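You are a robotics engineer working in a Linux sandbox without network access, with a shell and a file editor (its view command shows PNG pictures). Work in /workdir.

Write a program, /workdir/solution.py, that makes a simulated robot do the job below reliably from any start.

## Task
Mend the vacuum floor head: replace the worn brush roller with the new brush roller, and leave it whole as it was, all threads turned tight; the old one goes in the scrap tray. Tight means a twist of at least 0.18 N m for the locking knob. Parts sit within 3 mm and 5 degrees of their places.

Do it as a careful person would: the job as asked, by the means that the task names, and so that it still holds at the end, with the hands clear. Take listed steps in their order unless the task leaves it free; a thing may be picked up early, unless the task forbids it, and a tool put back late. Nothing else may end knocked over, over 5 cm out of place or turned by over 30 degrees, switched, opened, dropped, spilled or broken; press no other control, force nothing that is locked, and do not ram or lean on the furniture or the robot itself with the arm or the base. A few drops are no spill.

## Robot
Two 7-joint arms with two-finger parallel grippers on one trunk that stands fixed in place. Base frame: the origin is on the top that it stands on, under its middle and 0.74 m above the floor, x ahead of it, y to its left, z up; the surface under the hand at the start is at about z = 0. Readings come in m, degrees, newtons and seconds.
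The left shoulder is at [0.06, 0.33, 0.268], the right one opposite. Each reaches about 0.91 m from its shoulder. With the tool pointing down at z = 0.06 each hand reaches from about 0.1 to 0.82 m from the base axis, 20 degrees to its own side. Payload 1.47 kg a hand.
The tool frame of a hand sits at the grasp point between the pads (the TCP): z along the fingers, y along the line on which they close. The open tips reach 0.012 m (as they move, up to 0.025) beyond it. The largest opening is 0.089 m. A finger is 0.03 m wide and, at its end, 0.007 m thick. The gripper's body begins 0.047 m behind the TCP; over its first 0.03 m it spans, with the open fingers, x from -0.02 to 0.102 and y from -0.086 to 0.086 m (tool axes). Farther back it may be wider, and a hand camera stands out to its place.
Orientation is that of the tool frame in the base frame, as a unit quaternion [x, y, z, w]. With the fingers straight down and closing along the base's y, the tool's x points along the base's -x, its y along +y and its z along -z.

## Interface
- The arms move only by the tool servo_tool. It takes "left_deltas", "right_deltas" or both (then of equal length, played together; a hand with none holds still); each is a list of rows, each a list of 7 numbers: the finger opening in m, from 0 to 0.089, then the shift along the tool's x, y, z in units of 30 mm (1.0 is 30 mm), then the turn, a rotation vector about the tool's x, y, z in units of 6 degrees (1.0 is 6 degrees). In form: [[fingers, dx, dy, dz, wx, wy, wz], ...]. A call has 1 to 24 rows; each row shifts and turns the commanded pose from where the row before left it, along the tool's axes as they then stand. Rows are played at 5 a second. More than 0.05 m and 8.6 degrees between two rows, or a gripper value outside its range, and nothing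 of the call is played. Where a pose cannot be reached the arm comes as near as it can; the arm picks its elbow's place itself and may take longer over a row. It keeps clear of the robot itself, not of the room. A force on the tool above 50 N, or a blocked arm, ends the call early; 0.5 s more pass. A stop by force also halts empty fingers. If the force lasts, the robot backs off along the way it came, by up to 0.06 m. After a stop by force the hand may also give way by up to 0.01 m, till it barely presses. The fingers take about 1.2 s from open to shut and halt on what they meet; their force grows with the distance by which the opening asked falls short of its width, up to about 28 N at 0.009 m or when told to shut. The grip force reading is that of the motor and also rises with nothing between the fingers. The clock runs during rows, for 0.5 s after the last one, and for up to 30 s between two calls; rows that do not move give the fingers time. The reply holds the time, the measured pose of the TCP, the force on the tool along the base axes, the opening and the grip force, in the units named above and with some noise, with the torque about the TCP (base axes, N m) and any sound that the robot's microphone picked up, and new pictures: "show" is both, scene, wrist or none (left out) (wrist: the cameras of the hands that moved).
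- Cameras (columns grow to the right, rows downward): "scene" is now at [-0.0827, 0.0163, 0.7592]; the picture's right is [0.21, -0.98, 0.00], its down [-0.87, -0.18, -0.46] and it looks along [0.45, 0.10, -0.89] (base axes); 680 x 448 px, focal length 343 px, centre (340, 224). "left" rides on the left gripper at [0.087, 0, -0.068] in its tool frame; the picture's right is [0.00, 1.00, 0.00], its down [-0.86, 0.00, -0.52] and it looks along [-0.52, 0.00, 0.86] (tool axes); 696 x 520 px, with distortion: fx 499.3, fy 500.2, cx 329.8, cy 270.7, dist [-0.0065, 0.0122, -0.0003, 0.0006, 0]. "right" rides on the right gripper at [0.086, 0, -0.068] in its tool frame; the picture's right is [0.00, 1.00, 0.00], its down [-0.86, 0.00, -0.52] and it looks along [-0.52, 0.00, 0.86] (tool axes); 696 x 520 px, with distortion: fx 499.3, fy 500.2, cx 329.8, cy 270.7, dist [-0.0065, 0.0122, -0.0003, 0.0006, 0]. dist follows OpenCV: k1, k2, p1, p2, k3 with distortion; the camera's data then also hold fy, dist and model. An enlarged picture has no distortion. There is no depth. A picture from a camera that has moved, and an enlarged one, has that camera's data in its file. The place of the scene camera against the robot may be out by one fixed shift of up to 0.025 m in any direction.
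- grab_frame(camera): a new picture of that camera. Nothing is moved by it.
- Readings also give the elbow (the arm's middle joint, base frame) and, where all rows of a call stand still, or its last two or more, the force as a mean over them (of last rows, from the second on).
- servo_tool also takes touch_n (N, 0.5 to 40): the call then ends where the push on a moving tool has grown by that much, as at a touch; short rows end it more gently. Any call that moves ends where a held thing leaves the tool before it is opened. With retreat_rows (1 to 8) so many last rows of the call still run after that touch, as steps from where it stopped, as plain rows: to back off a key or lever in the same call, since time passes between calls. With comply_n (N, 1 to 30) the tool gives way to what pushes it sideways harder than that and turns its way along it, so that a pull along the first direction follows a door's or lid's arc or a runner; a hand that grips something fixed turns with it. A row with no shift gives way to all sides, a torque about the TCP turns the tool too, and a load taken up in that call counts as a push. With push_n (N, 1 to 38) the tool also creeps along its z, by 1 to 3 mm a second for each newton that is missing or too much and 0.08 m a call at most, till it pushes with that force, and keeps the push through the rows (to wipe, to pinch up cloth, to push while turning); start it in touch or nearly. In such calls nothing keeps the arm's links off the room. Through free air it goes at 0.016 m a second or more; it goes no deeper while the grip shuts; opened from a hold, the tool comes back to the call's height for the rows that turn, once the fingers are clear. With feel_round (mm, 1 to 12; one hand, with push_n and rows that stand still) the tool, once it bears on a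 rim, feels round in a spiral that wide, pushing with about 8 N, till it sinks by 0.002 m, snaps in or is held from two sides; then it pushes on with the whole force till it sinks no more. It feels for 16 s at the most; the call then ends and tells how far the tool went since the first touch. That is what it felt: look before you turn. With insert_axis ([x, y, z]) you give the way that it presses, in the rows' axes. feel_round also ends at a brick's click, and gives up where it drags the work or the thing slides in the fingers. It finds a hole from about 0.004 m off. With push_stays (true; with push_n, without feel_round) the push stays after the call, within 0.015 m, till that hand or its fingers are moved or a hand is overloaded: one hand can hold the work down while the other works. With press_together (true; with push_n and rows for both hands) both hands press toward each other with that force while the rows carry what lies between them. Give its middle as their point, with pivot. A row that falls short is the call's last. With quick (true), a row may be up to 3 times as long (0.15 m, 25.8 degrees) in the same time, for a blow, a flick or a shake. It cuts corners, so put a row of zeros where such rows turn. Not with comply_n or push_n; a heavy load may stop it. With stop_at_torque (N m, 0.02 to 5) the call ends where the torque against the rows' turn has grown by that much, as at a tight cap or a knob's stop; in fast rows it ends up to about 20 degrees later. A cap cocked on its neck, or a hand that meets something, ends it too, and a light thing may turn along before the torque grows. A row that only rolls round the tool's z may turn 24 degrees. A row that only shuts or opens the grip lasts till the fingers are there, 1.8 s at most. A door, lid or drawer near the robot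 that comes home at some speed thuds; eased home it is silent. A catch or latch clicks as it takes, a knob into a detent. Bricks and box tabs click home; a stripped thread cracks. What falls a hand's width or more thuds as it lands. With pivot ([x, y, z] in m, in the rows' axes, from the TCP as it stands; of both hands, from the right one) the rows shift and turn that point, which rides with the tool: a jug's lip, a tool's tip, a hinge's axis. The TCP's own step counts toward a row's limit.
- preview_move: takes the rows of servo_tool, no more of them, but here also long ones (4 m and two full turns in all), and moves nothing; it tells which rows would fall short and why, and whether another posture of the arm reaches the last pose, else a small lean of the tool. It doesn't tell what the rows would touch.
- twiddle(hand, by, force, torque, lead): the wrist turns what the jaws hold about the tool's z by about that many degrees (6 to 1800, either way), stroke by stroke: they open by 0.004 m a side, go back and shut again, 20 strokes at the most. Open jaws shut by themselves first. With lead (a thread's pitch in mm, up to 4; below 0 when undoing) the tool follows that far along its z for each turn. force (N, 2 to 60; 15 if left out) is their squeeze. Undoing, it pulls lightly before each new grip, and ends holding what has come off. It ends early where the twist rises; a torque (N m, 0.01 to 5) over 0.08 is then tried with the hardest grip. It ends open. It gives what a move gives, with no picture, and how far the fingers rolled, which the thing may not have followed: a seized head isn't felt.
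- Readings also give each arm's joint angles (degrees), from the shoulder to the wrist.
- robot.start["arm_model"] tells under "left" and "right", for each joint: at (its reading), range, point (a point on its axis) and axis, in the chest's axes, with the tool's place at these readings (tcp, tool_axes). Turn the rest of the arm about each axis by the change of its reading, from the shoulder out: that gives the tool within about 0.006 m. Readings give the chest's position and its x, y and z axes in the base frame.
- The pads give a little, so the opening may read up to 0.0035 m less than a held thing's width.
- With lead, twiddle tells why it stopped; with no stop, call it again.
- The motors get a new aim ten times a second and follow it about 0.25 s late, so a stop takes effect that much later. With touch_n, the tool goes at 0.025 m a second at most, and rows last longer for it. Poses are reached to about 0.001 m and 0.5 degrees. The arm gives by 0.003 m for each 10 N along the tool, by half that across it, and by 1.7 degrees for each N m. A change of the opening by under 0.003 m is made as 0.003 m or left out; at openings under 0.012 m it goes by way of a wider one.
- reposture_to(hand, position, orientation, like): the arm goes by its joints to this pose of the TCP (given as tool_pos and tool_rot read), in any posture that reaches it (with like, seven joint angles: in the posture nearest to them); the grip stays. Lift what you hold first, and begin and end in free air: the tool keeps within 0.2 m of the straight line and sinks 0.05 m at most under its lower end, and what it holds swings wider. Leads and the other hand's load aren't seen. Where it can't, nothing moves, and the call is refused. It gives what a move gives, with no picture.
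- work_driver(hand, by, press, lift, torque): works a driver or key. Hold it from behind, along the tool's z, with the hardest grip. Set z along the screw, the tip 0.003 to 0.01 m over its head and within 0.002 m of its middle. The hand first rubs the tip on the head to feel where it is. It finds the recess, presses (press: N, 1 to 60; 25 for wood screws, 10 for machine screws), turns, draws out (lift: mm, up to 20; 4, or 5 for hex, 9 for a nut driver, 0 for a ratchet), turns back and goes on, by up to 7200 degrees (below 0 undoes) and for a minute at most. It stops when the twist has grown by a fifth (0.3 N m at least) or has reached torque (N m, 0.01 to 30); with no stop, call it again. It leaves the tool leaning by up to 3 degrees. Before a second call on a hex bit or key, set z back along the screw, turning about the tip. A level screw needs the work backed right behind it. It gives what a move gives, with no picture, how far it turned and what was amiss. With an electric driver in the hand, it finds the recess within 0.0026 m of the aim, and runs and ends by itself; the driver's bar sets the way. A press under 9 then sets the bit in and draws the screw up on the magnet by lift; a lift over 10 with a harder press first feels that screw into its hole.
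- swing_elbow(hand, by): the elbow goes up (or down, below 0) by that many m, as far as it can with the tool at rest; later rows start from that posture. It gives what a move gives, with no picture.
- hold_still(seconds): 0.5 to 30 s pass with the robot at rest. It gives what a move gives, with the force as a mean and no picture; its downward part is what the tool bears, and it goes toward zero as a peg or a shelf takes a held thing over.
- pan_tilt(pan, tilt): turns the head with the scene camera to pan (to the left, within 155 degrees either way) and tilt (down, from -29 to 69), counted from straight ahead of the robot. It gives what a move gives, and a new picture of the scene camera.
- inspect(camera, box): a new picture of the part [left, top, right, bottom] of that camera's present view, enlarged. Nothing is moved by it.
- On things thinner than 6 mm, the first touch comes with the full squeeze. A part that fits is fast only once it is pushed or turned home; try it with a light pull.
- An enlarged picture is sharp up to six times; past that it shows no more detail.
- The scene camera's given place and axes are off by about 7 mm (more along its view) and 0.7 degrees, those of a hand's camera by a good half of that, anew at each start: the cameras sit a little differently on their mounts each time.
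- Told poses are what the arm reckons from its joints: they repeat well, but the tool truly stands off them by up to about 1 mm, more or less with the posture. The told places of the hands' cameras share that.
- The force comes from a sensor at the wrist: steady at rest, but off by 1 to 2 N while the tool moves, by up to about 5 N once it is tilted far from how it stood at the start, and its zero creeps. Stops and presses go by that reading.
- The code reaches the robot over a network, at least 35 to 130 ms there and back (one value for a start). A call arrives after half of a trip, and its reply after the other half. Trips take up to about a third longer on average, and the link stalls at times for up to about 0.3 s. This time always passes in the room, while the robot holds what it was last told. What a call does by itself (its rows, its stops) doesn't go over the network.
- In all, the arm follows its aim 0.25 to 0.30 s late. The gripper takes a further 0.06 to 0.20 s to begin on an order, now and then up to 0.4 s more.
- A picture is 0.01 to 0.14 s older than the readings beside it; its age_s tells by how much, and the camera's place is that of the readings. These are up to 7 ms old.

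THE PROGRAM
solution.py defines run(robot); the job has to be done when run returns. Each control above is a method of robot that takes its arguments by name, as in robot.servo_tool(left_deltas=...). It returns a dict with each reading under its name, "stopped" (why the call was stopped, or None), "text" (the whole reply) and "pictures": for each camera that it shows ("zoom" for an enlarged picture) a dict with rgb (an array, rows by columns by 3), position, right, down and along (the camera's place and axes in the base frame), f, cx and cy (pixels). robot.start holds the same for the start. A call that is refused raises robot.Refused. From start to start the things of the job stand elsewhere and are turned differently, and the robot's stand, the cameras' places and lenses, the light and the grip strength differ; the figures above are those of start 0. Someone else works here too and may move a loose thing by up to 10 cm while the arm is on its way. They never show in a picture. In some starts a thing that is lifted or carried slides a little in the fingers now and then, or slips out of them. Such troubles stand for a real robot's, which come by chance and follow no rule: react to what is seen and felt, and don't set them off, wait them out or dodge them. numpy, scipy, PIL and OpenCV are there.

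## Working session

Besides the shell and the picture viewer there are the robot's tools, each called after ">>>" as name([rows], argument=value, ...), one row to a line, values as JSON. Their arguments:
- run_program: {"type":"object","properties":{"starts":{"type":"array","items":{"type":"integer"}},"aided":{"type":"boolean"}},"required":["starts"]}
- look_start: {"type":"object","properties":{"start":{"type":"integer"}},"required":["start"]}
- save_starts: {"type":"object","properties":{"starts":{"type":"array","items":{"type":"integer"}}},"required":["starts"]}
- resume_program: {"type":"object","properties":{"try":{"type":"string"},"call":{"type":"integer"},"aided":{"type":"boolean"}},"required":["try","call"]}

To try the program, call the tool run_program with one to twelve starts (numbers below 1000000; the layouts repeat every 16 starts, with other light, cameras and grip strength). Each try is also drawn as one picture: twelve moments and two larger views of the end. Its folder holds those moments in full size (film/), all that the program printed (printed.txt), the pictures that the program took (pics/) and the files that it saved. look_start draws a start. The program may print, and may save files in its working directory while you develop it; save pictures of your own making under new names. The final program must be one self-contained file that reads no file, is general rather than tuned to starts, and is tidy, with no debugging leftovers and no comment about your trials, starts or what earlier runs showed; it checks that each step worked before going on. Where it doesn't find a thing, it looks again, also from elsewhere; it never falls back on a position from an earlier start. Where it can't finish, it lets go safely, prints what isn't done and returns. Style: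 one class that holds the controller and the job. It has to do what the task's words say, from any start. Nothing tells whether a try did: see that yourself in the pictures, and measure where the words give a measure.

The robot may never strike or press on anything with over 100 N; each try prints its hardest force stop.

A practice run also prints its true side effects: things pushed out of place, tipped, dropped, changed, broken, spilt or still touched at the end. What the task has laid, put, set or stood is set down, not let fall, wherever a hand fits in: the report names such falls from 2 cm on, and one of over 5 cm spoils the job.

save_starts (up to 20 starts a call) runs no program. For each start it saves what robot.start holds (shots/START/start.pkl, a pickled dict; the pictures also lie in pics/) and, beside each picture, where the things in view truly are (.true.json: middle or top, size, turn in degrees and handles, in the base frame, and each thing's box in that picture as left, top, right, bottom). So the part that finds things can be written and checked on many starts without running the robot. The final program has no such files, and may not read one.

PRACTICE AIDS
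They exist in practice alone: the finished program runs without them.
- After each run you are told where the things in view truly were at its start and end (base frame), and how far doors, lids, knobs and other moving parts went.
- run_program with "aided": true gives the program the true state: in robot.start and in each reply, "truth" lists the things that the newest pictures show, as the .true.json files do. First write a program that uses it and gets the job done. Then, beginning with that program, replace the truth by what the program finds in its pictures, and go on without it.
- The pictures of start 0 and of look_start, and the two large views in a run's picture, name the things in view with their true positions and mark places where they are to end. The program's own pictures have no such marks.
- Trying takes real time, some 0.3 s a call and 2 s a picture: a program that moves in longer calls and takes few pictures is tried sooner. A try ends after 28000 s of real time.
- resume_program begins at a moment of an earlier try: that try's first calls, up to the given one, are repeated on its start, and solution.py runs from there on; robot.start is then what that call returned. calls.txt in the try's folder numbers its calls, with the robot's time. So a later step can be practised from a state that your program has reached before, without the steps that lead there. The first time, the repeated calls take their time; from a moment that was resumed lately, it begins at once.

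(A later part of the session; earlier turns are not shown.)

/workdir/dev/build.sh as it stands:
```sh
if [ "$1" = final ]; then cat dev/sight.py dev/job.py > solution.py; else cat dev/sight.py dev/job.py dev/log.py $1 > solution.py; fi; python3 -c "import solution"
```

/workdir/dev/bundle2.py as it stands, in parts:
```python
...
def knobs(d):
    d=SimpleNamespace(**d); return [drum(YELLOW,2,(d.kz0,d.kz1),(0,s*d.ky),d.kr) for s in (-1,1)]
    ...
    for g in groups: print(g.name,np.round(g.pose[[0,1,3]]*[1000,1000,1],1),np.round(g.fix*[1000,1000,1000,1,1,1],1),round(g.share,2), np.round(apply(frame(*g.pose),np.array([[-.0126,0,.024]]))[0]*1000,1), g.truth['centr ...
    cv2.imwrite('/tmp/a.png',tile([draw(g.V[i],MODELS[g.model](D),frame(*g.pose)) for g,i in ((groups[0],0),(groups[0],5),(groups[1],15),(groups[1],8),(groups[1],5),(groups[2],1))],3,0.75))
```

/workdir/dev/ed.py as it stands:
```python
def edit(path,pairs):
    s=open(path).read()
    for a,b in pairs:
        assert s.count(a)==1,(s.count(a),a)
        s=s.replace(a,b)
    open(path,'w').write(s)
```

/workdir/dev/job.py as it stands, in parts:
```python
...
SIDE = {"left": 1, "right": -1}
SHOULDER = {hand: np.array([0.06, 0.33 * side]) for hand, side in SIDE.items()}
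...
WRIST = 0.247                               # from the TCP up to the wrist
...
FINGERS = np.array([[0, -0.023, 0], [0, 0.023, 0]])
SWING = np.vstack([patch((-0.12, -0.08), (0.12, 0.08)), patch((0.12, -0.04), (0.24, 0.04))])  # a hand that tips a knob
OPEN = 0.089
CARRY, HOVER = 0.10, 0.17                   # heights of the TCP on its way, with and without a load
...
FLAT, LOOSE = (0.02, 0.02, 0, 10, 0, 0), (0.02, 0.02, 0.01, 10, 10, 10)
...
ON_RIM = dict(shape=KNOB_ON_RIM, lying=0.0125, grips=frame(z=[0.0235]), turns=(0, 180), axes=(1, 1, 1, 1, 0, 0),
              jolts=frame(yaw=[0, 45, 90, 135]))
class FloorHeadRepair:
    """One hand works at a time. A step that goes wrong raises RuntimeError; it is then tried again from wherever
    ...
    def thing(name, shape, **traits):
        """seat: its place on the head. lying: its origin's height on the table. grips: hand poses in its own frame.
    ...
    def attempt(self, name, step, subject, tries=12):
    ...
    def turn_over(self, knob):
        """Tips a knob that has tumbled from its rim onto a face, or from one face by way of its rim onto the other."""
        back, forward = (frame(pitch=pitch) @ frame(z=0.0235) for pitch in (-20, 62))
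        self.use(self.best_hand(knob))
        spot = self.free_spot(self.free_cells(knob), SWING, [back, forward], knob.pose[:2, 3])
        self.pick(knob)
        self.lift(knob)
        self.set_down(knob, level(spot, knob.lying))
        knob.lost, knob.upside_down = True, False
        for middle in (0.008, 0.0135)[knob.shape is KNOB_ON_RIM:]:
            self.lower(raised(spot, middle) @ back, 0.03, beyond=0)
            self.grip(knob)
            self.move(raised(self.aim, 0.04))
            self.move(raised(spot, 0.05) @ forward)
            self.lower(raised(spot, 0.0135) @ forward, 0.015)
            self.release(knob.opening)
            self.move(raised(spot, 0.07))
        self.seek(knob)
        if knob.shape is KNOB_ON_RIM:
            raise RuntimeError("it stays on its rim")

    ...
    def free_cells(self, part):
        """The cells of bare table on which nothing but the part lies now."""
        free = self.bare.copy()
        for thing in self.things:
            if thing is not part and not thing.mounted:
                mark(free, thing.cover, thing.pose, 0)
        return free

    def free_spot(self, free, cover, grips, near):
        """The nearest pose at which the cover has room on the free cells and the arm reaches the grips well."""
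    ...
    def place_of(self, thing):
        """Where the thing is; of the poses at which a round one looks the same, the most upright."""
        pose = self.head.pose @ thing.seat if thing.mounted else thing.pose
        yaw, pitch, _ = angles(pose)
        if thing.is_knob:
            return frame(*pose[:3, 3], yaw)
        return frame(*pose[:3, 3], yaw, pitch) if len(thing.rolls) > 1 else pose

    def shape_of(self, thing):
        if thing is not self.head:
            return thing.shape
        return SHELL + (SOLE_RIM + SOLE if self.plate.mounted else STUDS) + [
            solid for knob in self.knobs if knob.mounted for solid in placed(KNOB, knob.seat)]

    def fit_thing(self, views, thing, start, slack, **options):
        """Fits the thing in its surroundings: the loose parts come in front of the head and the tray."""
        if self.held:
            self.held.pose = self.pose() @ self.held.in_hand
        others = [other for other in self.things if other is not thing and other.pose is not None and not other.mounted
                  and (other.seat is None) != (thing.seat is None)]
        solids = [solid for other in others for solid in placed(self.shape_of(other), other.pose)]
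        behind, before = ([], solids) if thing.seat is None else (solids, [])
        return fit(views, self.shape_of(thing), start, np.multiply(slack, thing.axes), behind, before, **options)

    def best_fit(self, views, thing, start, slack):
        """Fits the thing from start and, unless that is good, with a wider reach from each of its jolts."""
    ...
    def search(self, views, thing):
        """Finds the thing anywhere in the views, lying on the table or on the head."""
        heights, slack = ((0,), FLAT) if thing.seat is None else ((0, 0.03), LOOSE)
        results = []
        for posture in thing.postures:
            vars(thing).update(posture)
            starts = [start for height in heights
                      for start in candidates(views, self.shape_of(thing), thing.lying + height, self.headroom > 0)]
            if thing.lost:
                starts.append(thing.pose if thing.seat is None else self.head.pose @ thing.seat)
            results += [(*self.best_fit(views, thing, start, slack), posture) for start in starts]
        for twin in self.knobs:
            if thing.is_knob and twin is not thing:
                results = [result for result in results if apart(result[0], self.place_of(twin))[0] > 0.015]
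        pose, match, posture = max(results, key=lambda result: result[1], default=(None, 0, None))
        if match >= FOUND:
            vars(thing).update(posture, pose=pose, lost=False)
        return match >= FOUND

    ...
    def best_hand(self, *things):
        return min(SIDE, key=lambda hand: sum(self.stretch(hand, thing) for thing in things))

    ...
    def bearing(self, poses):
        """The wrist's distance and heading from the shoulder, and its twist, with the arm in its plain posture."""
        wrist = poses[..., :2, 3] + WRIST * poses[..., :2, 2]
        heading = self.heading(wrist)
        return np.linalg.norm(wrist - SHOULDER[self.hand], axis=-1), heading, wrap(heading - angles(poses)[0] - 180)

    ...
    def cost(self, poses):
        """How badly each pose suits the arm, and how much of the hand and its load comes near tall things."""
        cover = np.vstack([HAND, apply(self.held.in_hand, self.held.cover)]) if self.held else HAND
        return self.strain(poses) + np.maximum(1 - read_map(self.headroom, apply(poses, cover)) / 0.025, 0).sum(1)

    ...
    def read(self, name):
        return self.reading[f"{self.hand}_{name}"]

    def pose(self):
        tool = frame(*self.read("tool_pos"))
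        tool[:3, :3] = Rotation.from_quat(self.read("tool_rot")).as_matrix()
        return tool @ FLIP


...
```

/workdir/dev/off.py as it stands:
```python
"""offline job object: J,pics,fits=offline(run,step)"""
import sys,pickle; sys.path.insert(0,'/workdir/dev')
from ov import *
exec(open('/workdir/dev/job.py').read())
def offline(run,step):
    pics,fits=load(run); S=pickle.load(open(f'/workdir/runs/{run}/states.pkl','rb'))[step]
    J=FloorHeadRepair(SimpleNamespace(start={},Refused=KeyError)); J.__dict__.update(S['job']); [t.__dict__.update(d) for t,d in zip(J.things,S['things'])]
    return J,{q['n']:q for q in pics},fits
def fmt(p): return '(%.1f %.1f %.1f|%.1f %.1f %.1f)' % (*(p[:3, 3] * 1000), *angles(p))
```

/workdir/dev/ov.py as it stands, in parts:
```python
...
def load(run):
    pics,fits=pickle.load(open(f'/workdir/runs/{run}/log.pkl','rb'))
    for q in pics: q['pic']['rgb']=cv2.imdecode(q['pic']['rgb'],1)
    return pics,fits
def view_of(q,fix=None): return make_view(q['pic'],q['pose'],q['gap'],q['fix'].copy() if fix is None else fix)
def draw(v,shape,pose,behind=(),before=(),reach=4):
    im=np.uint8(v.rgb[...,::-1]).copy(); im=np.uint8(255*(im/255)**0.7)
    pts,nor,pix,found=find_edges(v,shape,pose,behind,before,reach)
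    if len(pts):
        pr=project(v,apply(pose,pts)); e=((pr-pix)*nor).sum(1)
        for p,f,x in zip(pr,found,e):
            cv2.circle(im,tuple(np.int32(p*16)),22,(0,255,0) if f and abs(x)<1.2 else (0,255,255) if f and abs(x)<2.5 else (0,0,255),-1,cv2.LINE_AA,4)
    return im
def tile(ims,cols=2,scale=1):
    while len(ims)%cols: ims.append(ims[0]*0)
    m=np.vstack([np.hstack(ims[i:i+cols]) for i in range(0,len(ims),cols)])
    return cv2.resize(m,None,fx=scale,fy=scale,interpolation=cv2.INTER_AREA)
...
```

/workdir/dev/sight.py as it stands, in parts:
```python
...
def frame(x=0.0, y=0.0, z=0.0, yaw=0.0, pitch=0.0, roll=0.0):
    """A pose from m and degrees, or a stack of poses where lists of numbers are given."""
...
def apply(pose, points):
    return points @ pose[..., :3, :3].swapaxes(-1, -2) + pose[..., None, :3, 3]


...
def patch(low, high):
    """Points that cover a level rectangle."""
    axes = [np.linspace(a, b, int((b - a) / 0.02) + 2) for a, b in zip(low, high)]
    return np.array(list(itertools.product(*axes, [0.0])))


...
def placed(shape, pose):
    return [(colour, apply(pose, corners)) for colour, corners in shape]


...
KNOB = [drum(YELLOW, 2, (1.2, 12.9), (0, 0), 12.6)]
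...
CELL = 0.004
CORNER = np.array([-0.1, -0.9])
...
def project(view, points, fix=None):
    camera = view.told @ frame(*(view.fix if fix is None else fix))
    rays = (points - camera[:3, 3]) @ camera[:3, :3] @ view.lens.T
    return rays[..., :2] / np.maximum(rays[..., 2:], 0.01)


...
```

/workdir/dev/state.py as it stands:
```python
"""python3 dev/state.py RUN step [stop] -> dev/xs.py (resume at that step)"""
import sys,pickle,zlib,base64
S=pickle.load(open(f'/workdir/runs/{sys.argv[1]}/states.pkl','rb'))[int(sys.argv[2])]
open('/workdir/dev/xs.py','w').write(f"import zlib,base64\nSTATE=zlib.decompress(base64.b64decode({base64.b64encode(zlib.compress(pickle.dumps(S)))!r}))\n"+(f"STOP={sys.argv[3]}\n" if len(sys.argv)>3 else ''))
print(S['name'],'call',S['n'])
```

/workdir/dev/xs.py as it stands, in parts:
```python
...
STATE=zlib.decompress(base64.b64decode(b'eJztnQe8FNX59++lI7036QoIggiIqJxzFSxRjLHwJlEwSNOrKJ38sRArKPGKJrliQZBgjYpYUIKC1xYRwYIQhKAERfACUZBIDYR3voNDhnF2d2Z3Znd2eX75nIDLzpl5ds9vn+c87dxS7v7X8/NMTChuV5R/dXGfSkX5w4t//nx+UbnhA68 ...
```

```bash
cd /workdir && cat > /tmp/t1.py <<'EOF'
exec(open('/workdir/dev/off.py').read())
import time
for run,step,a,b,ki in (('028_start8',9,170,200,None),('028_start4',9,450,470,None),('028_start10',9,0,0,None)):
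    try: J,Q,fits=offline(run,step)
    except Exception as e:
        S=pickle.load(open(f'/workdir/runs/{run}/states.pkl','rb')); print(run,len(S),[ (s['i'],s['n']) for s in S]); J,Q,fits=offline(run,len(S)-1)
    # pairs of seek views
    ns=sorted({f['n'] for f in fits if f['nv']==2 and 'knob' in f['name']})
    print(run,ns)
    keys=sorted(Q)
    for n in ns[:3]:
        i=keys.index(n); V=[view_of(Q[keys[i-1]]),view_of(Q[n])]
        name=[f['name'] for f in fits if f['n']==n and f['nv']==2][0]
        K=[k for k in J.knobs if k.name==name][0]; K.lost=True; K.mounted=False
        t=time.time(); bf=J.best_fit; R=[]
        def g(*a): r=bf(*a); R.append((a[1].shape is KNOB,round(r[1],2),fmt(r[0]))); return r
        J.best_fit=g; ok=J.search(V,K); J.best_fit=bf
        print(n,name,ok,K.shape is KNOB,fmt(K.pose),'%.1fs'%(time.time()-t),[ (np.round(np.array(t['centre'])*1000,1).tolist(),t.get('turn'),t.get('tilt')) for t in Q[n]['truth'] if 'knob' in t['name']])
        print('    ',sorted(R,key=lambda r:-r[1])[:6])
EOF
python3 /tmp/t1.py
```

```text
028_start8 6 [(0, 0), (1, 23), (2, 23), (3, 34), (4, 103), (5, 271)]
028_start8 [179, 190, 204, 218, 232, 246, 261]
179 second locking knob True False (323.7 -273.8 13.0|64.5 0.0 0.0) 1.2s [([324.0, -275.0, 12.0], None, 90), ([381.0, -196.0, 7.0], None, 0)]
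     [(True, np.float64(0.98), '(380.9 -195.3 1.6|0.0 0.0 0.0)'), (True, np.float64(0.98), '(380.9 -195.3 1.6|0.0 0.0 0.0)'), (False, np.float64(0.98), '(323.7 -273.8 13.0|64.5 0.0 0.0)'), (False, np.float64(0.8), '(323.7 -274.0 12.4|59.4 0.0 0.0)'), (True, np.float64(0.43), '(324.1 -273.0 3.2|0.0 0.0 0.0)'), (False, np.float64(0.42), '(381.0 -195.5 12.0|133.0 0.0 0.0)')]
190 second locking knob True False (324.1 -273.2 14.7|65.7 0.0 0.0) 1.3s [([324.0, -275.0, 12.0], None, 90), ([381.0, -196.0, 7.0], None, 0)]
     [(True, np.float64(0.98), '(381.0 -195.3 0.4|0.0 0.0 0.0)'), (True, np.float64(0.98), '(381.0 -195.3 0.5|0.0 0.0 0.0)'), (False, np.float64(0.94), '(324.1 -273.2 14.7|65.7 0.0 0.0)'), (False, np.float64(0.92), '(324.1 -273.2 14.6|65.6 0.0 0.0)'), (True, np.float64(0.49), '(321.6 -277.2 0.1|0.0 0.0 0.0)'), (True, np.float64(0.49), '(321.7 -277.2 0.7|0.0 0.0 0.0)')]
204 second locking knob True False (323.8 -273.5 12.8|62.8 0.0 0.0) 1.3s [([324.0, -275.0, 12.0], None, 90), ([381.0, -196.0, 7.0], None, 0)]
     [(True, np.float64(0.98), '(381.0 -195.1 -0.3|0.0 0.0 0.0)'), (True, np.float64(0.98), '(381.0 -195.1 -0.3|0.0 0.0 0.0)'), (False, np.float64(0.98), '(323.8 -273.5 12.8|62.8 0.0 0.0)'), (False, np.float64(0.96), '(323.9 -273.5 13.0|62.4 0.0 0.0)'), (True, np.float64(0.46), '(321.9 -277.1 0.7|0.0 0.0 0.0)'), (True, np.float64(0.46), '(321.8 -277.2 0.8|0.0 0.0 0.0)')]
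028_start4 [367, 458, 485, 512]
367 first locking knob True False (279.1 33.0 52.6|50.9 0.0 0.0) 1.5s [([154.0, 108.0, 7.0], None, 0), ([280.0, 33.0, 49.0], None, 0)]
     [(True, np.float64(0.98), '(154.7 106.8 0.9|0.0 0.0 0.0)'), (True, np.float64(0.98), '(154.7 106.9 0.9|0.0 0.0 0.0)'), (False, np.float64(0.76), '(153.8 106.4 7.2|19.9 0.0 0.0)'), (False, np.float64(0.76), '(154.4 106.7 7.8|10.7 0.0 0.0)'), (False, np.float64(0.74), '(153.7 106.5 7.0|17.4 0.0 0.0)'), (False, np.float64(0.71), '(279.1 33.0 52.6|50.9 0.0 0.0)')]
458 second locking knob True False (154.6 127.0 14.5|-63.6 0.0 0.0) 1.3s [([155.0, 128.0, 12.0], None, 90), ([334.0, 58.0, 39.0], None, 0)]
     [(False, np.float64(0.95), '(154.6 127.0 14.5|-63.6 0.0 0.0)'), (True, np.float64(0.93), '(333.5 58.5 33.2|0.0 0.0 0.0)'), (True, np.float64(0.93), '(333.5 58.5 33.2|0.0 0.0 0.0)'), (False, np.float64(0.9), '(154.4 127.0 13.9|-62.9 0.0 0.0)'), (False, np.float64(0.68), '(333.2 58.6 41.7|127.7 0.0 0.0)'), (False, np.float64(0.66), '(333.2 58.5 41.4|127.2 0.0 0.0)')]
485 second locking knob True False (154.1 127.1 13.5|-64.7 0.0 0.0) 1.4s [([155.0, 128.0, 12.0], None, 90), ([334.0, 58.0, 39.0], None, 0)]
     [(False, np.float64(0.96), '(154.1 127.1 13.5|-64.7 0.0 0.0)'), (False, np.float64(0.96), '(154.2 127.1 13.5|-64.7 0.0 0.0)'), (False, np.float64(0.96), '(154.2 127.1 13.5|-64.8 0.0 0.0)'), (True, np.float64(0.95), '(334.9 57.9 30.4|0.0 0.0 0.0)'), (True, np.float64(0.95), '(334.6 58.1 31.0|0.0 0.0 0.0)'), (False, np.float64(0.48), '(324.7 62.5 53.7|-17.7 0.0 0.0)')]
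028_start10 [314]
314 first locking knob True True (313.9 133.9 2.5|0.0 0.0 0.0) 1.8s [([333.0, 108.0, 7.0], None, 0), ([313.0, 134.0, 7.0], None, 180)]
     [(True, np.float64(0.98), '(313.9 133.9 2.5|0.0 0.0 0.0)'), (True, np.float64(0.98), '(313.9 133.9 2.5|0.0 0.0 0.0)'), (True, np.float64(0.95), '(334.0 107.8 0.6|0.0 0.0 0.0)'), (True, np.float64(0.95), '(334.0 107.8 0.6|0.0 0.0 0.0)'), (False, np.float64(0.5), '(333.5 108.7 11.0|128.7 0.0 0.0)'), (False, np.float64(0.48), '(333.6 109.1 12.1|128.4 0.0 0.0)')]
```

```bash
cd /workdir && cat > /tmp/t2.py <<'EOF'
exec(open('/workdir/dev/off.py').read())
import time,glob,os
back, forward = (frame(pitch=pitch) @ frame(z=0.0235) for pitch in (-20, 62))
for r in sorted(glob.glob('runs/027_start*')+glob.glob('runs/028_start*')):
    run=os.path.basename(r)
    try: S=pickle.load(open(f'{r}/states.pkl','rb'))[9]
    except Exception: continue
    J=FloorHeadRepair(SimpleNamespace(start={},Refused=KeyError)); J.__dict__.update(S['job']); [t.__dict__.update(d) for t,d in zip(J.things,S['things'])]
    K=J.knobs[0]; J.hand=J.best_hand(K); J.aim=frame(*K.pose[:3,3],180); t=time.time()
    try:
        s=J.free_spot(J.free_cells(K),SWING,[back,forward],K.pose[:2,3])
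        print(run,J.hand,fmt(K.pose),fmt(s),[np.round([J.cost(s@g[None])[0],*J.bearing(s@g)],2).tolist() for g in (back,forward)],'%.1f'%(time.time()-t))
    except RuntimeError as e: print(run,e)
EOF
python3 /tmp/t2.py
```

```text
027_start0 there is no room on the table
027_start1 right (236.0 124.0 0.0|-120.0 0.0 0.0) (236.0 -100.0 0.0|-15.0 0.0 0.0) [[5.66, 0.27, 71.16, -93.84], [4.7, 0.44, 22.47, -142.53]] 0.2
027_start11 there is no room on the table
027_start12 left (188.0 -4.0 0.0|-165.0 0.0 0.0) (300.0 -148.0 0.0|180.0 0.0 0.0) [[0.0, 0.58, -55.18, -55.18], [0.0, 0.48, -89.86, -89.86]] 0.2
027_start14 left (268.0 -148.0 0.0|-30.0 0.0 0.0) (476.0 492.0 0.0|180.0 0.0 0.0) [[3.24, 0.53, 17.67, 17.67], [0.16, 0.24, 42.44, 42.44]] 0.2
027_start2 there is no room on the table
027_start3 there is no room on the table
027_start4 left (172.0 -84.0 0.0|150.0 0.0 0.0) (332.0 -116.0 0.0|180.0 0.0 0.0) [[0.0, 0.58, -50.74, -50.74], [0.0, 0.45, -85.75, -85.75]] 0.3
027_start5 left (252.0 -132.0 0.0|-30.0 0.0 0.0) (460.0 460.0 0.0|165.0 0.0 0.0) [[0.24, 0.5, 12.23, 27.23], [0.0, 0.26, 48.57, 63.57]] 0.2
027_start6 left (380.0 108.0 0.0|-15.0 0.0 0.0) (524.0 588.0 0.0|-90.0 0.0 0.0) [[5.92, 0.58, 37.07, -52.93], [6.25, 0.46, 2.36, -87.64]] 0.2
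027_start7 there is no room on the table
027_start8 there is no room on the table
028_start10 there is no room on the table
028_start12 right (460.0 -116.0 0.0|105.0 0.0 0.0) (252.0 -164.0 0.0|-75.0 0.0 0.0) [[0.0, 0.31, 56.65, -48.35], [0.38, 0.26, -14.3, -119.3]] 0.2
028_start13 there is no room on the table
028_start14 left (268.0 -148.0 0.0|-30.0 0.0 0.0) (476.0 492.0 0.0|180.0 0.0 0.0) [[3.24, 0.53, 17.67, 17.67], [0.16, 0.24, 42.44, 42.44]] 0.2
028_start15 left (252.0 -132.0 0.0|-30.0 0.0 0.0) (476.0 -116.0 0.0|180.0 0.0 0.0) [[6.97, 0.68, -41.25, -41.25], [0.0, 0.48, -68.34, -68.34]] 0.2
028_start3 there is no room on the table
028_start4 left (172.0 -84.0 0.0|150.0 0.0 0.0) (316.0 -116.0 0.0|180.0 0.0 0.0) [[0.0, 0.57, -51.99, -51.99], [0.0, 0.45, -87.8, -87.8]] 0.3
```

```bash
cd /workdir && cat > /tmp/t3.py <<'EOF'
exec(open('/workdir/dev/off.py').read())
ims=[]
for run in ('027_start0','027_start11','027_start2','027_start3','027_start7','027_start8','028_start10','028_start13'):
    S=pickle.load(open(f'runs/{run}/states.pkl','rb'))[9]
    J=FloorHeadRepair(SimpleNamespace(start={},Refused=KeyError)); J.__dict__.update(S['job']); [t.__dict__.update(d) for t,d in zip(J.things,S['things'])]
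    f=J.free_cells(J.knobs[0])
    im=np.uint8(np.dstack([f*200,np.minimum(J.headroom/0.025,1)*120,f*0]))
    for s in SHOULDER.values():
        for r in (0.25,0.6): cv2.circle(im,tuple(np.int32((s-CORNER)/CELL).tolist()),int(r/CELL),(0,0,255),1)
    im=im[::-1,::-1].transpose(1,0,2).copy(); cv2.putText(im,run,(5,15),0,0.5,(255,255,255),1); ims.append(im)
cv2.imwrite('/tmp/a.png',tile(ims,2))
J,Q,fits=offline('028_start4',9); keys=sorted(Q); i=keys.index(367)
cv2.imwrite('/tmp/b.png',tile([Q[k]['pic']['rgb'][...,::-1] for k in keys[i-1:i+1]]))
EOF
python3 /tmp/t3.py
```

```text
(no output)
```

View /tmp/a.png

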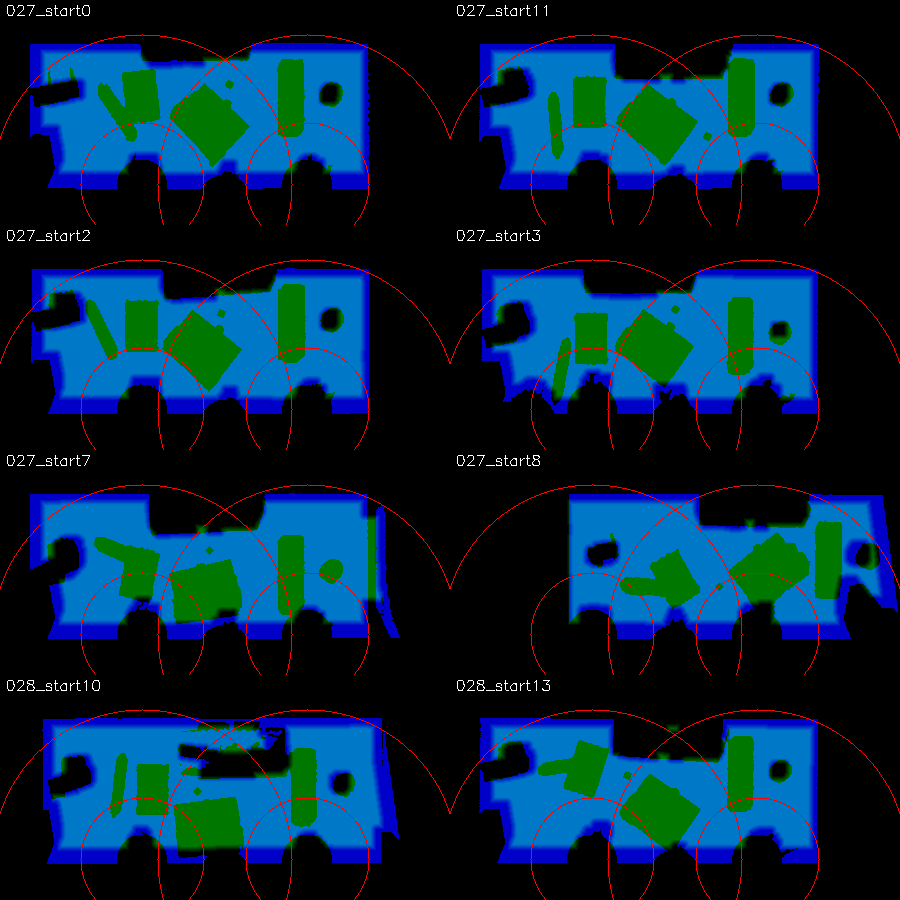

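View /tmp/b.png

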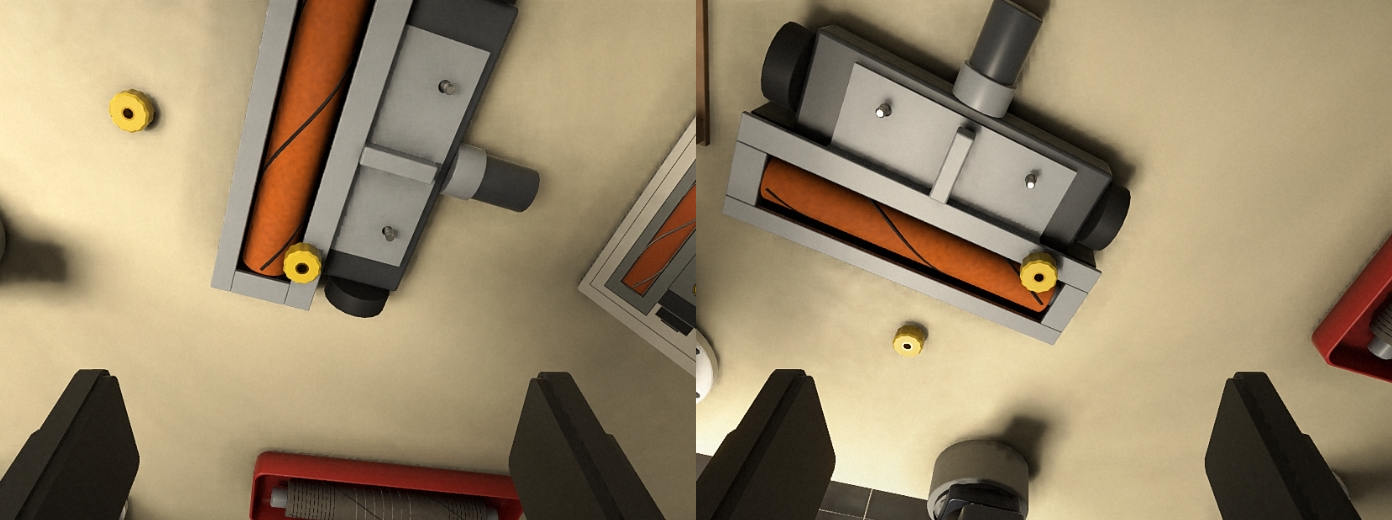

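```bash
cd /workdir && cat > /tmp/t2.py <<'EOF'
exec(open('/workdir/dev/off.py').read())
import time,glob,os
back, forward = (frame(pitch=pitch) @ frame(z=0.0235) for pitch in (-20, 62))
SWING=patch((-0.10,-0.055),(0.12,0.055))
ims=[]
for r in sorted(glob.glob('runs/027_start*')+glob.glob('runs/028_start1[035]')):
    run=os.path.basename(r)
    try: S=pickle.load(open(f'{r}/states.pkl','rb'))[9]
    except Exception: continue
    J=FloorHeadRepair(SimpleNamespace(start={},Refused=KeyError)); J.__dict__.update(S['job']); [t.__dict__.update(d) for t,d in zip(J.things,S['things'])]
    K=J.knobs[0]; best=J.best_hand(K); J.aim=frame(*K.pose[:3,3],180); out=''
    f=J.free_cells(K); im=np.uint8(np.dstack([f*200,np.minimum(J.headroom/0.025,1)*120,f*0]))
    for J.hand in SIDE:
      try:
        G=[back,forward,frame(x=0.24)]
        s=J.free_spot(f,SWING,G,K.pose[:2,3])
        out+=f" {J.hand[0]}{'*'*(J.hand==best)} {fmt(s)} {[round(float(J.cost(s@g[None])[0]),1) for g in G]} {[np.round(J.bearing(s@g),2)[[0,2]].tolist() for g in G[:2]]}"
        cv2.polylines(im,[cv2.convexHull(np.int32((apply(s,np.vstack([SWING,[[0.27,0,0]]]))[:,:2]-CORNER)/CELL))],True,(0,0,255) if J.hand=='left' else (0,255,255))
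      except RuntimeError as e: out+=f" {J.hand[0]}{'*'*(J.hand==best)} none"
    print(run[4:],out)
    im=im[::-1,::-1].transpose(1,0,2).copy(); cv2.putText(im,run,(5,15),0,0.5,(255,255,255),1); ims.append(im)
cv2.imwrite('/tmp/a.png',tile(ims,3))
EOF
python3 /tmp/t2.py; cat > /tmp/t4.py <<'EOF'
exec(open('/workdir/dev/off.py').read())
J,Q,fits=offline('028_start4',9); keys=sorted(Q); i=keys.index(367); V=[view_of(Q[keys[i-1]]),view_of(Q[367])]
K=J.knobs[0]; K.lost=True; K.mounted=False
for f in fits:
    if f['n']==367: print(f['name'],fmt(f['start']),fmt(f['pose']),round(f['match'],2))
p,m=J.fit_thing(V,K,frame(.280,.033,.042),LOOSE); print(fmt(p),m)
ims=[]
for v in V:
    im=draw(v,KNOB,p,placed(J.shape_of(J.head),J.head.pose)); c=np.int32(project(v,p[None,:3,3])[0]); ims.append(cv2.resize(im[c[1]-50:c[1]+50,c[0]-50:c[0]+50],None,fx=5,fy=5))
cv2.imwrite('/tmp/b.png',tile(ims))
EOF
python3 /tmp/t4.py
```

```text
start0  l (220.0 540.0 0.0|-60.0 0.0 0.0) [6.2, 0.4, 0.4] [[0.31, -51.41], [0.28, -119.35]] r* (444.0 -148.0 0.0|180.0 0.0 0.0) [0.3, 0.5, 0.5] [[0.51, 20.9], [0.23, 51.42]]
start1  l (428.0 428.0 0.0|150.0 0.0 0.0) [0.1, 0.0, 0.1] [[0.45, 36.59], [0.27, 83.45]] r* (444.0 -132.0 0.0|180.0 0.0 0.0) [0.0, 0.0, 0.0] [[0.52, 22.56], [0.25, 53.75]]
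start11  l (156.0 172.0 0.0|45.0 0.0 0.0) [28.7, 9.4, 3.6] [[0.23, 52.79], [0.27, 137.35]] r* (220.0 -436.0 0.0|75.0 0.0 0.0) [3.5, 4.2, 2.7] [[0.24, 49.85], [0.25, 134.34]]
start12  l* (236.0 -100.0 0.0|90.0 0.0 0.0) [0.1, 0.0, 0.0] [[0.55, 18.62], [0.26, 42.64]] r (300.0 -84.0 0.0|-90.0 0.0 0.0) [0.0, 0.2, 0.2] [[0.41, -35.34], [0.24, -88.29]]
start14  l* (428.0 -148.0 0.0|165.0 0.0 0.0) [3.9, 0.0, 0.0] [[0.68, -32.66], [0.44, -56.74]] r (460.0 -148.0 0.0|165.0 0.0 0.0) [0.2, 0.0, 0.0] [[0.51, 32.9], [0.3, 70.22]]
start2  l (252.0 -148.0 0.0|15.0 0.0 0.0) [3.9, 0.5, 1.1] [[0.51, 86.56], [0.59, 120.44]] r* (412.0 -132.0 0.0|180.0 0.0 0.0) [0.9, 0.8, 1.0] [[0.49, 24.01], [0.23, 60.25]]
start3  l* (460.0 -132.0 0.0|165.0 0.0 0.0) [5.8, 0.0, 0.0] [[0.69, -29.8], [0.43, -52.07]] r (460.0 -132.0 0.0|165.0 0.0 0.0) [0.8, 0.0, 0.0] [[0.52, 34.58], [0.31, 71.91]]
start4  l* (268.0 -132.0 0.0|15.0 0.0 0.0) [0.7, 0.7, 0.8] [[0.5, 88.72], [0.59, 122.63]] r (428.0 -116.0 0.0|180.0 0.0 0.0) [0.0, 0.0, 0.0] [[0.51, 24.92], [0.25, 58.89]]
start5  l* (380.0 -84.0 0.0|90.0 0.0 0.0) [0.0, 0.0, 0.0] [[0.6, 32.28], [0.36, 61.3]] r (380.0 -68.0 0.0|-90.0 0.0 0.0) [0.0, 0.0, 0.0] [[0.48, -42.07], [0.32, -85.86]]
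start6  l* (396.0 -100.0 0.0|90.0 0.0 0.0) [0.3, 0.0, 4.7] [[0.62, 32.74], [0.39, 60.36]] r (380.0 -68.0 0.0|-105.0 0.0 0.0) [0.8, 0.0, 0.0] [[0.49, -29.39], [0.26, -68.09]]
start7  l* (236.0 524.0 0.0|-30.0 0.0 0.0) [1.1, 3.7, 3.8] [[0.26, -81.76], [0.39, -138.98]] r (444.0 -452.0 0.0|90.0 0.0 0.0) [0.0, 0.0, 0.0] [[0.44, 60.81], [0.4, 106.92]]
start8  l (508.0 44.0 0.0|90.0 0.0 0.0) [0.2, 0.2, 1.0] [[0.59, 49.81], [0.45, 83.99]] r* (460.0 -36.0 0.0|-120.0 0.0 0.0) [0.2, 1.1, 0.0] [[0.58, -20.03], [0.29, -42.74]]
start10  l* (252.0 588.0 0.0|-75.0 0.0 0.0) [28.9, 3.5, 0.0] [[0.39, -40.82], [0.26, -98.86]] r (236.0 -500.0 0.0|75.0 0.0 0.0) [3.2, 0.4, 0.4] [[0.3, 45.38], [0.25, 119.32]]
start13  l (236.0 524.0 0.0|-75.0 0.0 0.0) [0.3, 0.2, 1.1] [[0.32, -43.22], [0.24, -113.77]] r* (252.0 -436.0 0.0|75.0 0.0 0.0) [4.6, 3.1, 2.0] [[0.26, 55.7], [0.28, 131.16]]
start15  l* (460.0 -116.0 0.0|180.0 0.0 0.0) [2.7, 0.0, 0.4] [[0.66, -42.16], [0.47, -70.13]] r (444.0 -132.0 0.0|180.0 0.0 0.0) [0.0, 0.0, 0.0] [[0.52, 22.56], [0.25, 53.75]]
first locking knob (156.0 108.0 0.0|0.0 0.0 0.0) (154.7 106.8 0.9|0.0 0.0 0.0) 0.98
first locking knob (252.0 24.0 0.0|0.0 0.0 0.0) (247.9 18.1 -9.6|0.0 0.0 0.0) 0.38
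first locking knob (252.0 24.0 0.0|0.0 0.0 0.0) (247.3 18.1 -9.3|0.0 0.0 0.0) 0.34
first locking knob (280.0 8.0 0.0|0.0 0.0 0.0) (280.9 28.0 34.7|0.0 0.0 0.0) 0.39
first locking knob (280.0 8.0 0.0|0.0 0.0 0.0) (281.2 4.1 -1.5|0.0 0.0 0.0) 0.34
first locking knob (276.0 28.0 30.0|0.0 0.0 0.0) (279.9 32.4 42.4|0.0 0.0 0.0) 0.59
first locking knob (276.0 28.0 30.0|0.0 0.0 0.0) (279.4 32.3 42.2|0.0 0.0 0.0) 0.69
first locking knob (168.0 112.0 30.0|0.0 0.0 0.0) (154.7 106.9 0.9|0.0 0.0 0.0) 0.98
first locking knob (336.1 57.8 32.0|-8.1 0.0 0.0) (336.1 57.8 32.0|-8.1 0.0 0.0) 0.0
first locking knob (336.1 57.8 32.0|-8.1 0.0 0.0) (336.1 57.8 32.0|-8.1 0.0 0.0) 0.0
(279.8 32.4 42.4|0.0 0.0 0.0) 0.6705035105599282
```

View /tmp/a.png

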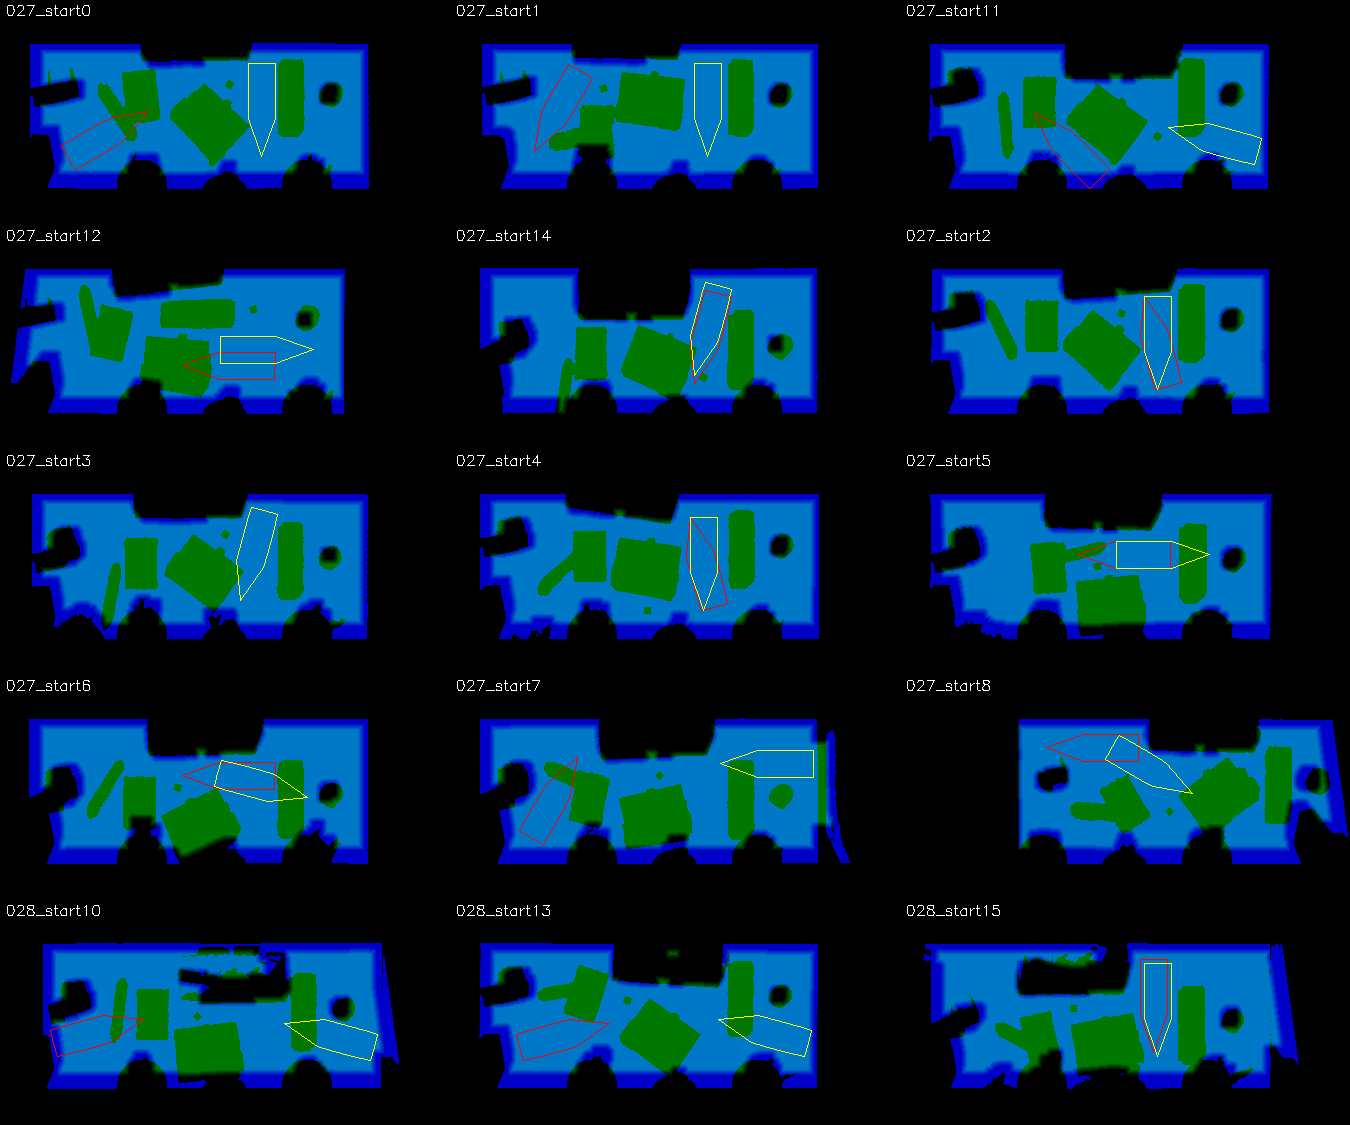

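View /tmp/b.png

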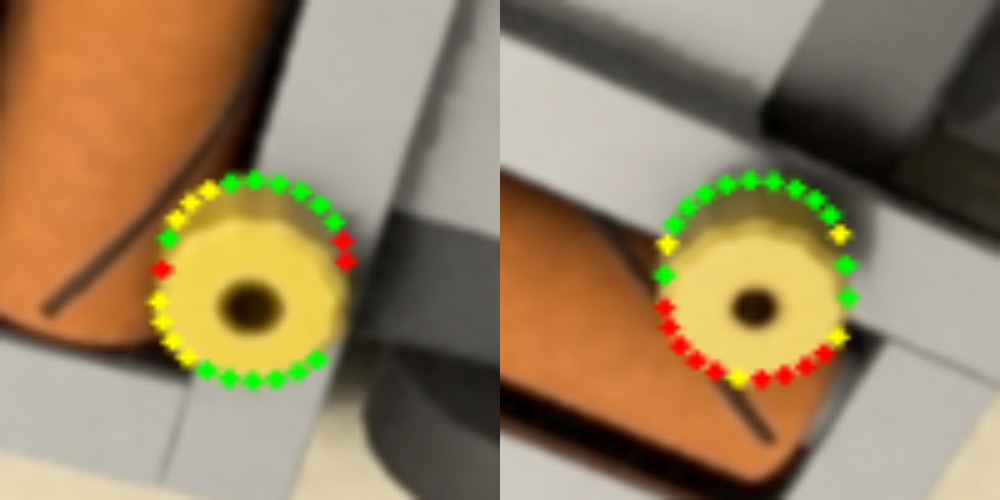

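```bash
cd /workdir && cat > /tmp/ed2.py <<'EOF'
import sys; sys.path.insert(0,'/workdir/dev')
from ed import edit
edit('/workdir/dev/job.py',[
("""SWING = np.vstack([patch((-0.12, -0.08), (0.12, 0.08)), patch((0.12, -0.04), (0.24, 0.04))])  # a hand that tips a knob
""","""SWING = patch((-0.10, -0.055), (0.12, 0.055))  # the room for tipping a knob
"""),
("SWING, [back, forward], knob","SWING, [back, forward, frame(x=WRIST)], knob"),
("""        others = [other for other in self.things if other is not thing and other.pose is not None and not other.mounted
                  and (other.seat is None) != (thing.seat is None)]
        solids = [solid for other in others for solid in placed(self.shape_of(other), other.pose)]
""","""        others = [other for other in self.things if other is not thing and other.pose is not None and not other.mounted
                  and (other.seat is None) != (thing.seat is None)]
        others += [part for part in (self.worn, self.new) if part.mounted and thing.is_knob]
        solids = [solid for other in others for solid in placed(self.shape_of(other), self.place_of(other))]
"""),
])
EOF
python3 /tmp/ed2.py && python3 /tmp/t1.py 2>&1 | grep -A1 '^367' | cut -c1-400
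cat > /tmp/t5.py <<'EOF'
exec(open('/workdir/dev/off.py').read())
for run in ('028_start6','028_start9'):
    S=pickle.load(open(f'/workdir/runs/{run}/states.pkl','rb')); J,Q,fits=offline(run,6); keys=sorted(Q)
    for n in sorted({f['n'] for f in fits if f['nv']==2 and 'worn' in f['name']})[:3]:
        i=keys.index(n); V=[view_of(Q[keys[i-1]]),view_of(Q[n])]; K=J.worn; K.lost=True; K.mounted=False; K.pose=frame()
        ok=J.search(V,K); T=[np.round(np.array(t['centre'])*1000,1).tolist()+[t.get('turn_deg'),t.get('tilt')] for t in Q[n]['truth'] if 'worn' in t['name']]
        out=f'{run} {n} {ok} {fmt(K.pose)} {T}'
        for k in keys[i+1:i+4]:
            p,m=J.best_fit([view_of(Q[k])],K,K.pose,FLAT); out+=f' | {k} {fmt(p)} {m:.2f}'
        print(out)
EOF
python3 /tmp/t5.py
```

```text
367 first locking knob True True (279.8 32.6 42.7|0.0 0.0 0.0) 1.4s [([154.0, 108.0, 7.0], None, 0), ([280.0, 33.0, 49.0], None, 0)]
     [(True, np.float64(0.98), '(154.7 106.8 0.9|0.0 0.0 0.0)'), (True, np.float64(0.98), '(154.7 106.9 0.9|0.0 0.0 0.0)'), (True, np.float64(0.83), '(279.8 32.6 42.7|0.0 0.0 0.0)'), (True, np.float64(0.82), '(279.8 32.6 42.7|0.0 0.0 0.0)'), (True, np.float64(0.82), '(279.8 32.6 42.6|0.0 0.0 0.0)'), (False, np.float64(0.79), '(279.1 32.4 50.8|55.5 0.0 0.0)')]
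028_start6 248 True (347.4 -203.8 19.9|1.1 1.3 0.0) [[345.0, -203.0, 18.0, None, 15]] | 251 (347.8 -204.2 19.9|1.4 1.3 0.0) 0.69 | 253 (344.9 -203.8 19.9|1.1 1.3 0.0) 0.53 | 256 (344.6 -204.0 19.9|1.1 1.3 0.0) 0.60
028_start9 261 True (415.6 -283.2 23.3|-3.6 -0.6 0.0) [[416.0, -284.0, 22.0, None, 135]] | 264 (414.2 -283.3 23.3|-3.8 -0.6 0.0) 0.65 | 266 (416.9 -283.6 23.3|-3.7 -0.6 0.0) 0.55 | 269 (417.6 -283.5 23.3|-3.9 -0.6 0.0) 0.51
```

```bash
cd /workdir && grep -n "SWING\|frame(x=WRIST)\|others +=" dev/job.py && cat > /tmp/ed3.py <<'EOF'
import sys; sys.path.insert(0,'/workdir/dev')
from ed import edit
edit('/workdir/dev/job.py',[
("""        pose, match, posture = max(results, key=lambda result: result[1], default=(None, 0, None))
""","""        pose, match, posture = max(results, key=lambda result: result[1] - 0.15 * (result[2] is ON_RIM), default=(None, 0, None))
"""),
])
EOF
python3 /tmp/ed3.py; cat > dev/x4.py <<'EOF'
def go(J, px):
    S = pickle.loads(STATE)
    J.__dict__.update(S['job']); [t.__dict__.update(d) for t, d in zip(J.things, S['things'])]; J.aim = J.pose() if J.hand else None
    del globals()['STATE']
    for t in J.things: t.slack = FLAT
    J.knobs[0].upside_down = True
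    J.attempt('screw', J.screw_on, J.knobs[0], tries=4)
EOF
python3 dev/state.py 027_start0 9; cat dev/xs.py dev/x4.py > dev/xt.py; sh dev/build.sh dev/xt.py; python3 - <<'EOF'
import pickle,glob
for r in sorted(glob.glob('/workdir/runs/027_start*')):
    S=pickle.load(open(r+'/states.pkl','rb')); print(r[-7:],[s['n'] for s in S][8:10],end='; ')
EOF
```

```text
12:SWING = patch((-0.10, -0.055), (0.12, 0.055))  # the room for tipping a knob
262:        spot = self.free_spot(self.free_cells(knob), SWING, [back, forward, frame(x=WRIST)], knob.pose[:2, 3])
502:        others += [part for part in (self.worn, self.new) if part.mounted and thing.is_knob]
set the first locking knob on its stud call 291
_start0 [267, 291]; _start1 [261, 281]; start11 [269, 292]; start12 [304, 329]; start14 [285, 308]; _start2 [275, 298]; _start3 [261, 283]; _start4 [306, 326]; _start5 [255, 280]; _start6 [263, 286]; _start7 [265, 288]; _start8 [270, 292]; 
```

>>> resume_program(try="027_start0", call=291, aided=true)

```text
start 0: the program ran to its end; ended at 941 s after 193 calls; force stops 0; side effects: none; picture: runs/029_start0/film.png
truly, at the start (base frame, m): vacuum floor head middle [0.306, 0.059, 0.024], turned -137.0 degrees; new brush roller middle [0.344, 0.428, 0.018], turned -146.0 degrees; sole plate middle [0.284, 0.083, 0.037], turned -137.0 degrees; locking knob middle [0.352, 0.084, 0.039], turned -137.0 degrees; locking knob middle [0.278, 0.016, 0.039], turned -137.0 degrees; worn brush roller middle [0.264, 0.105, 0.026], turned -137.0 degrees; scrap tray top [0.4, -0.26, 0.004], turned -90.0 degrees; brush rest middle [0.412, 0.333, 0.013], turned -84.0 degrees; scrap tray middle [0.4, -0.26, 0.015], turned -90.0 degrees; motor filters box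 middle [0.43, 0.64, 0.07], turned -78.0 degrees; leaflet middle [0.655, 0.117, 0.133], turned -90.0 degrees; wheel wax tin lid middle [0.41, -0.42, 0.027], turned -90.0 degrees; wheel wax tin middle [0.41, -0.42, 0.013], turned -90.0 degrees
truly, at the end (base frame, m): vacuum floor head middle [0.306, 0.059, 0.024], turned -139.0 degrees; new brush roller middle [0.266, 0.107, 0.026], turned -139.0 degrees; sole plate middle [0.285, 0.085, 0.037], turned -140.0 degrees; locking knob middle [0.276, 0.017, 0.039], turned -115.0 degrees; worn brush roller middle [0.4, -0.265, 0.022], turned 180.0 degrees; scrap tray top [0.4, -0.26, 0.004], turned -90.0 degrees; scrap tray middle [0.4, -0.26, 0.015], turned -90.0 degrees; leaflet middle [0.655, 0.117, 0.133], turned -90.0 degrees; wheel wax tin lid middle [0.41, -0.42, 0.027], turned -90.0 degrees; brush rest middle [0.412, 0.333, 0.013], turned -84.0 degrees; wheel wax tin middle [0.41, -0.42, 0.013], turned -90.0 degrees
```

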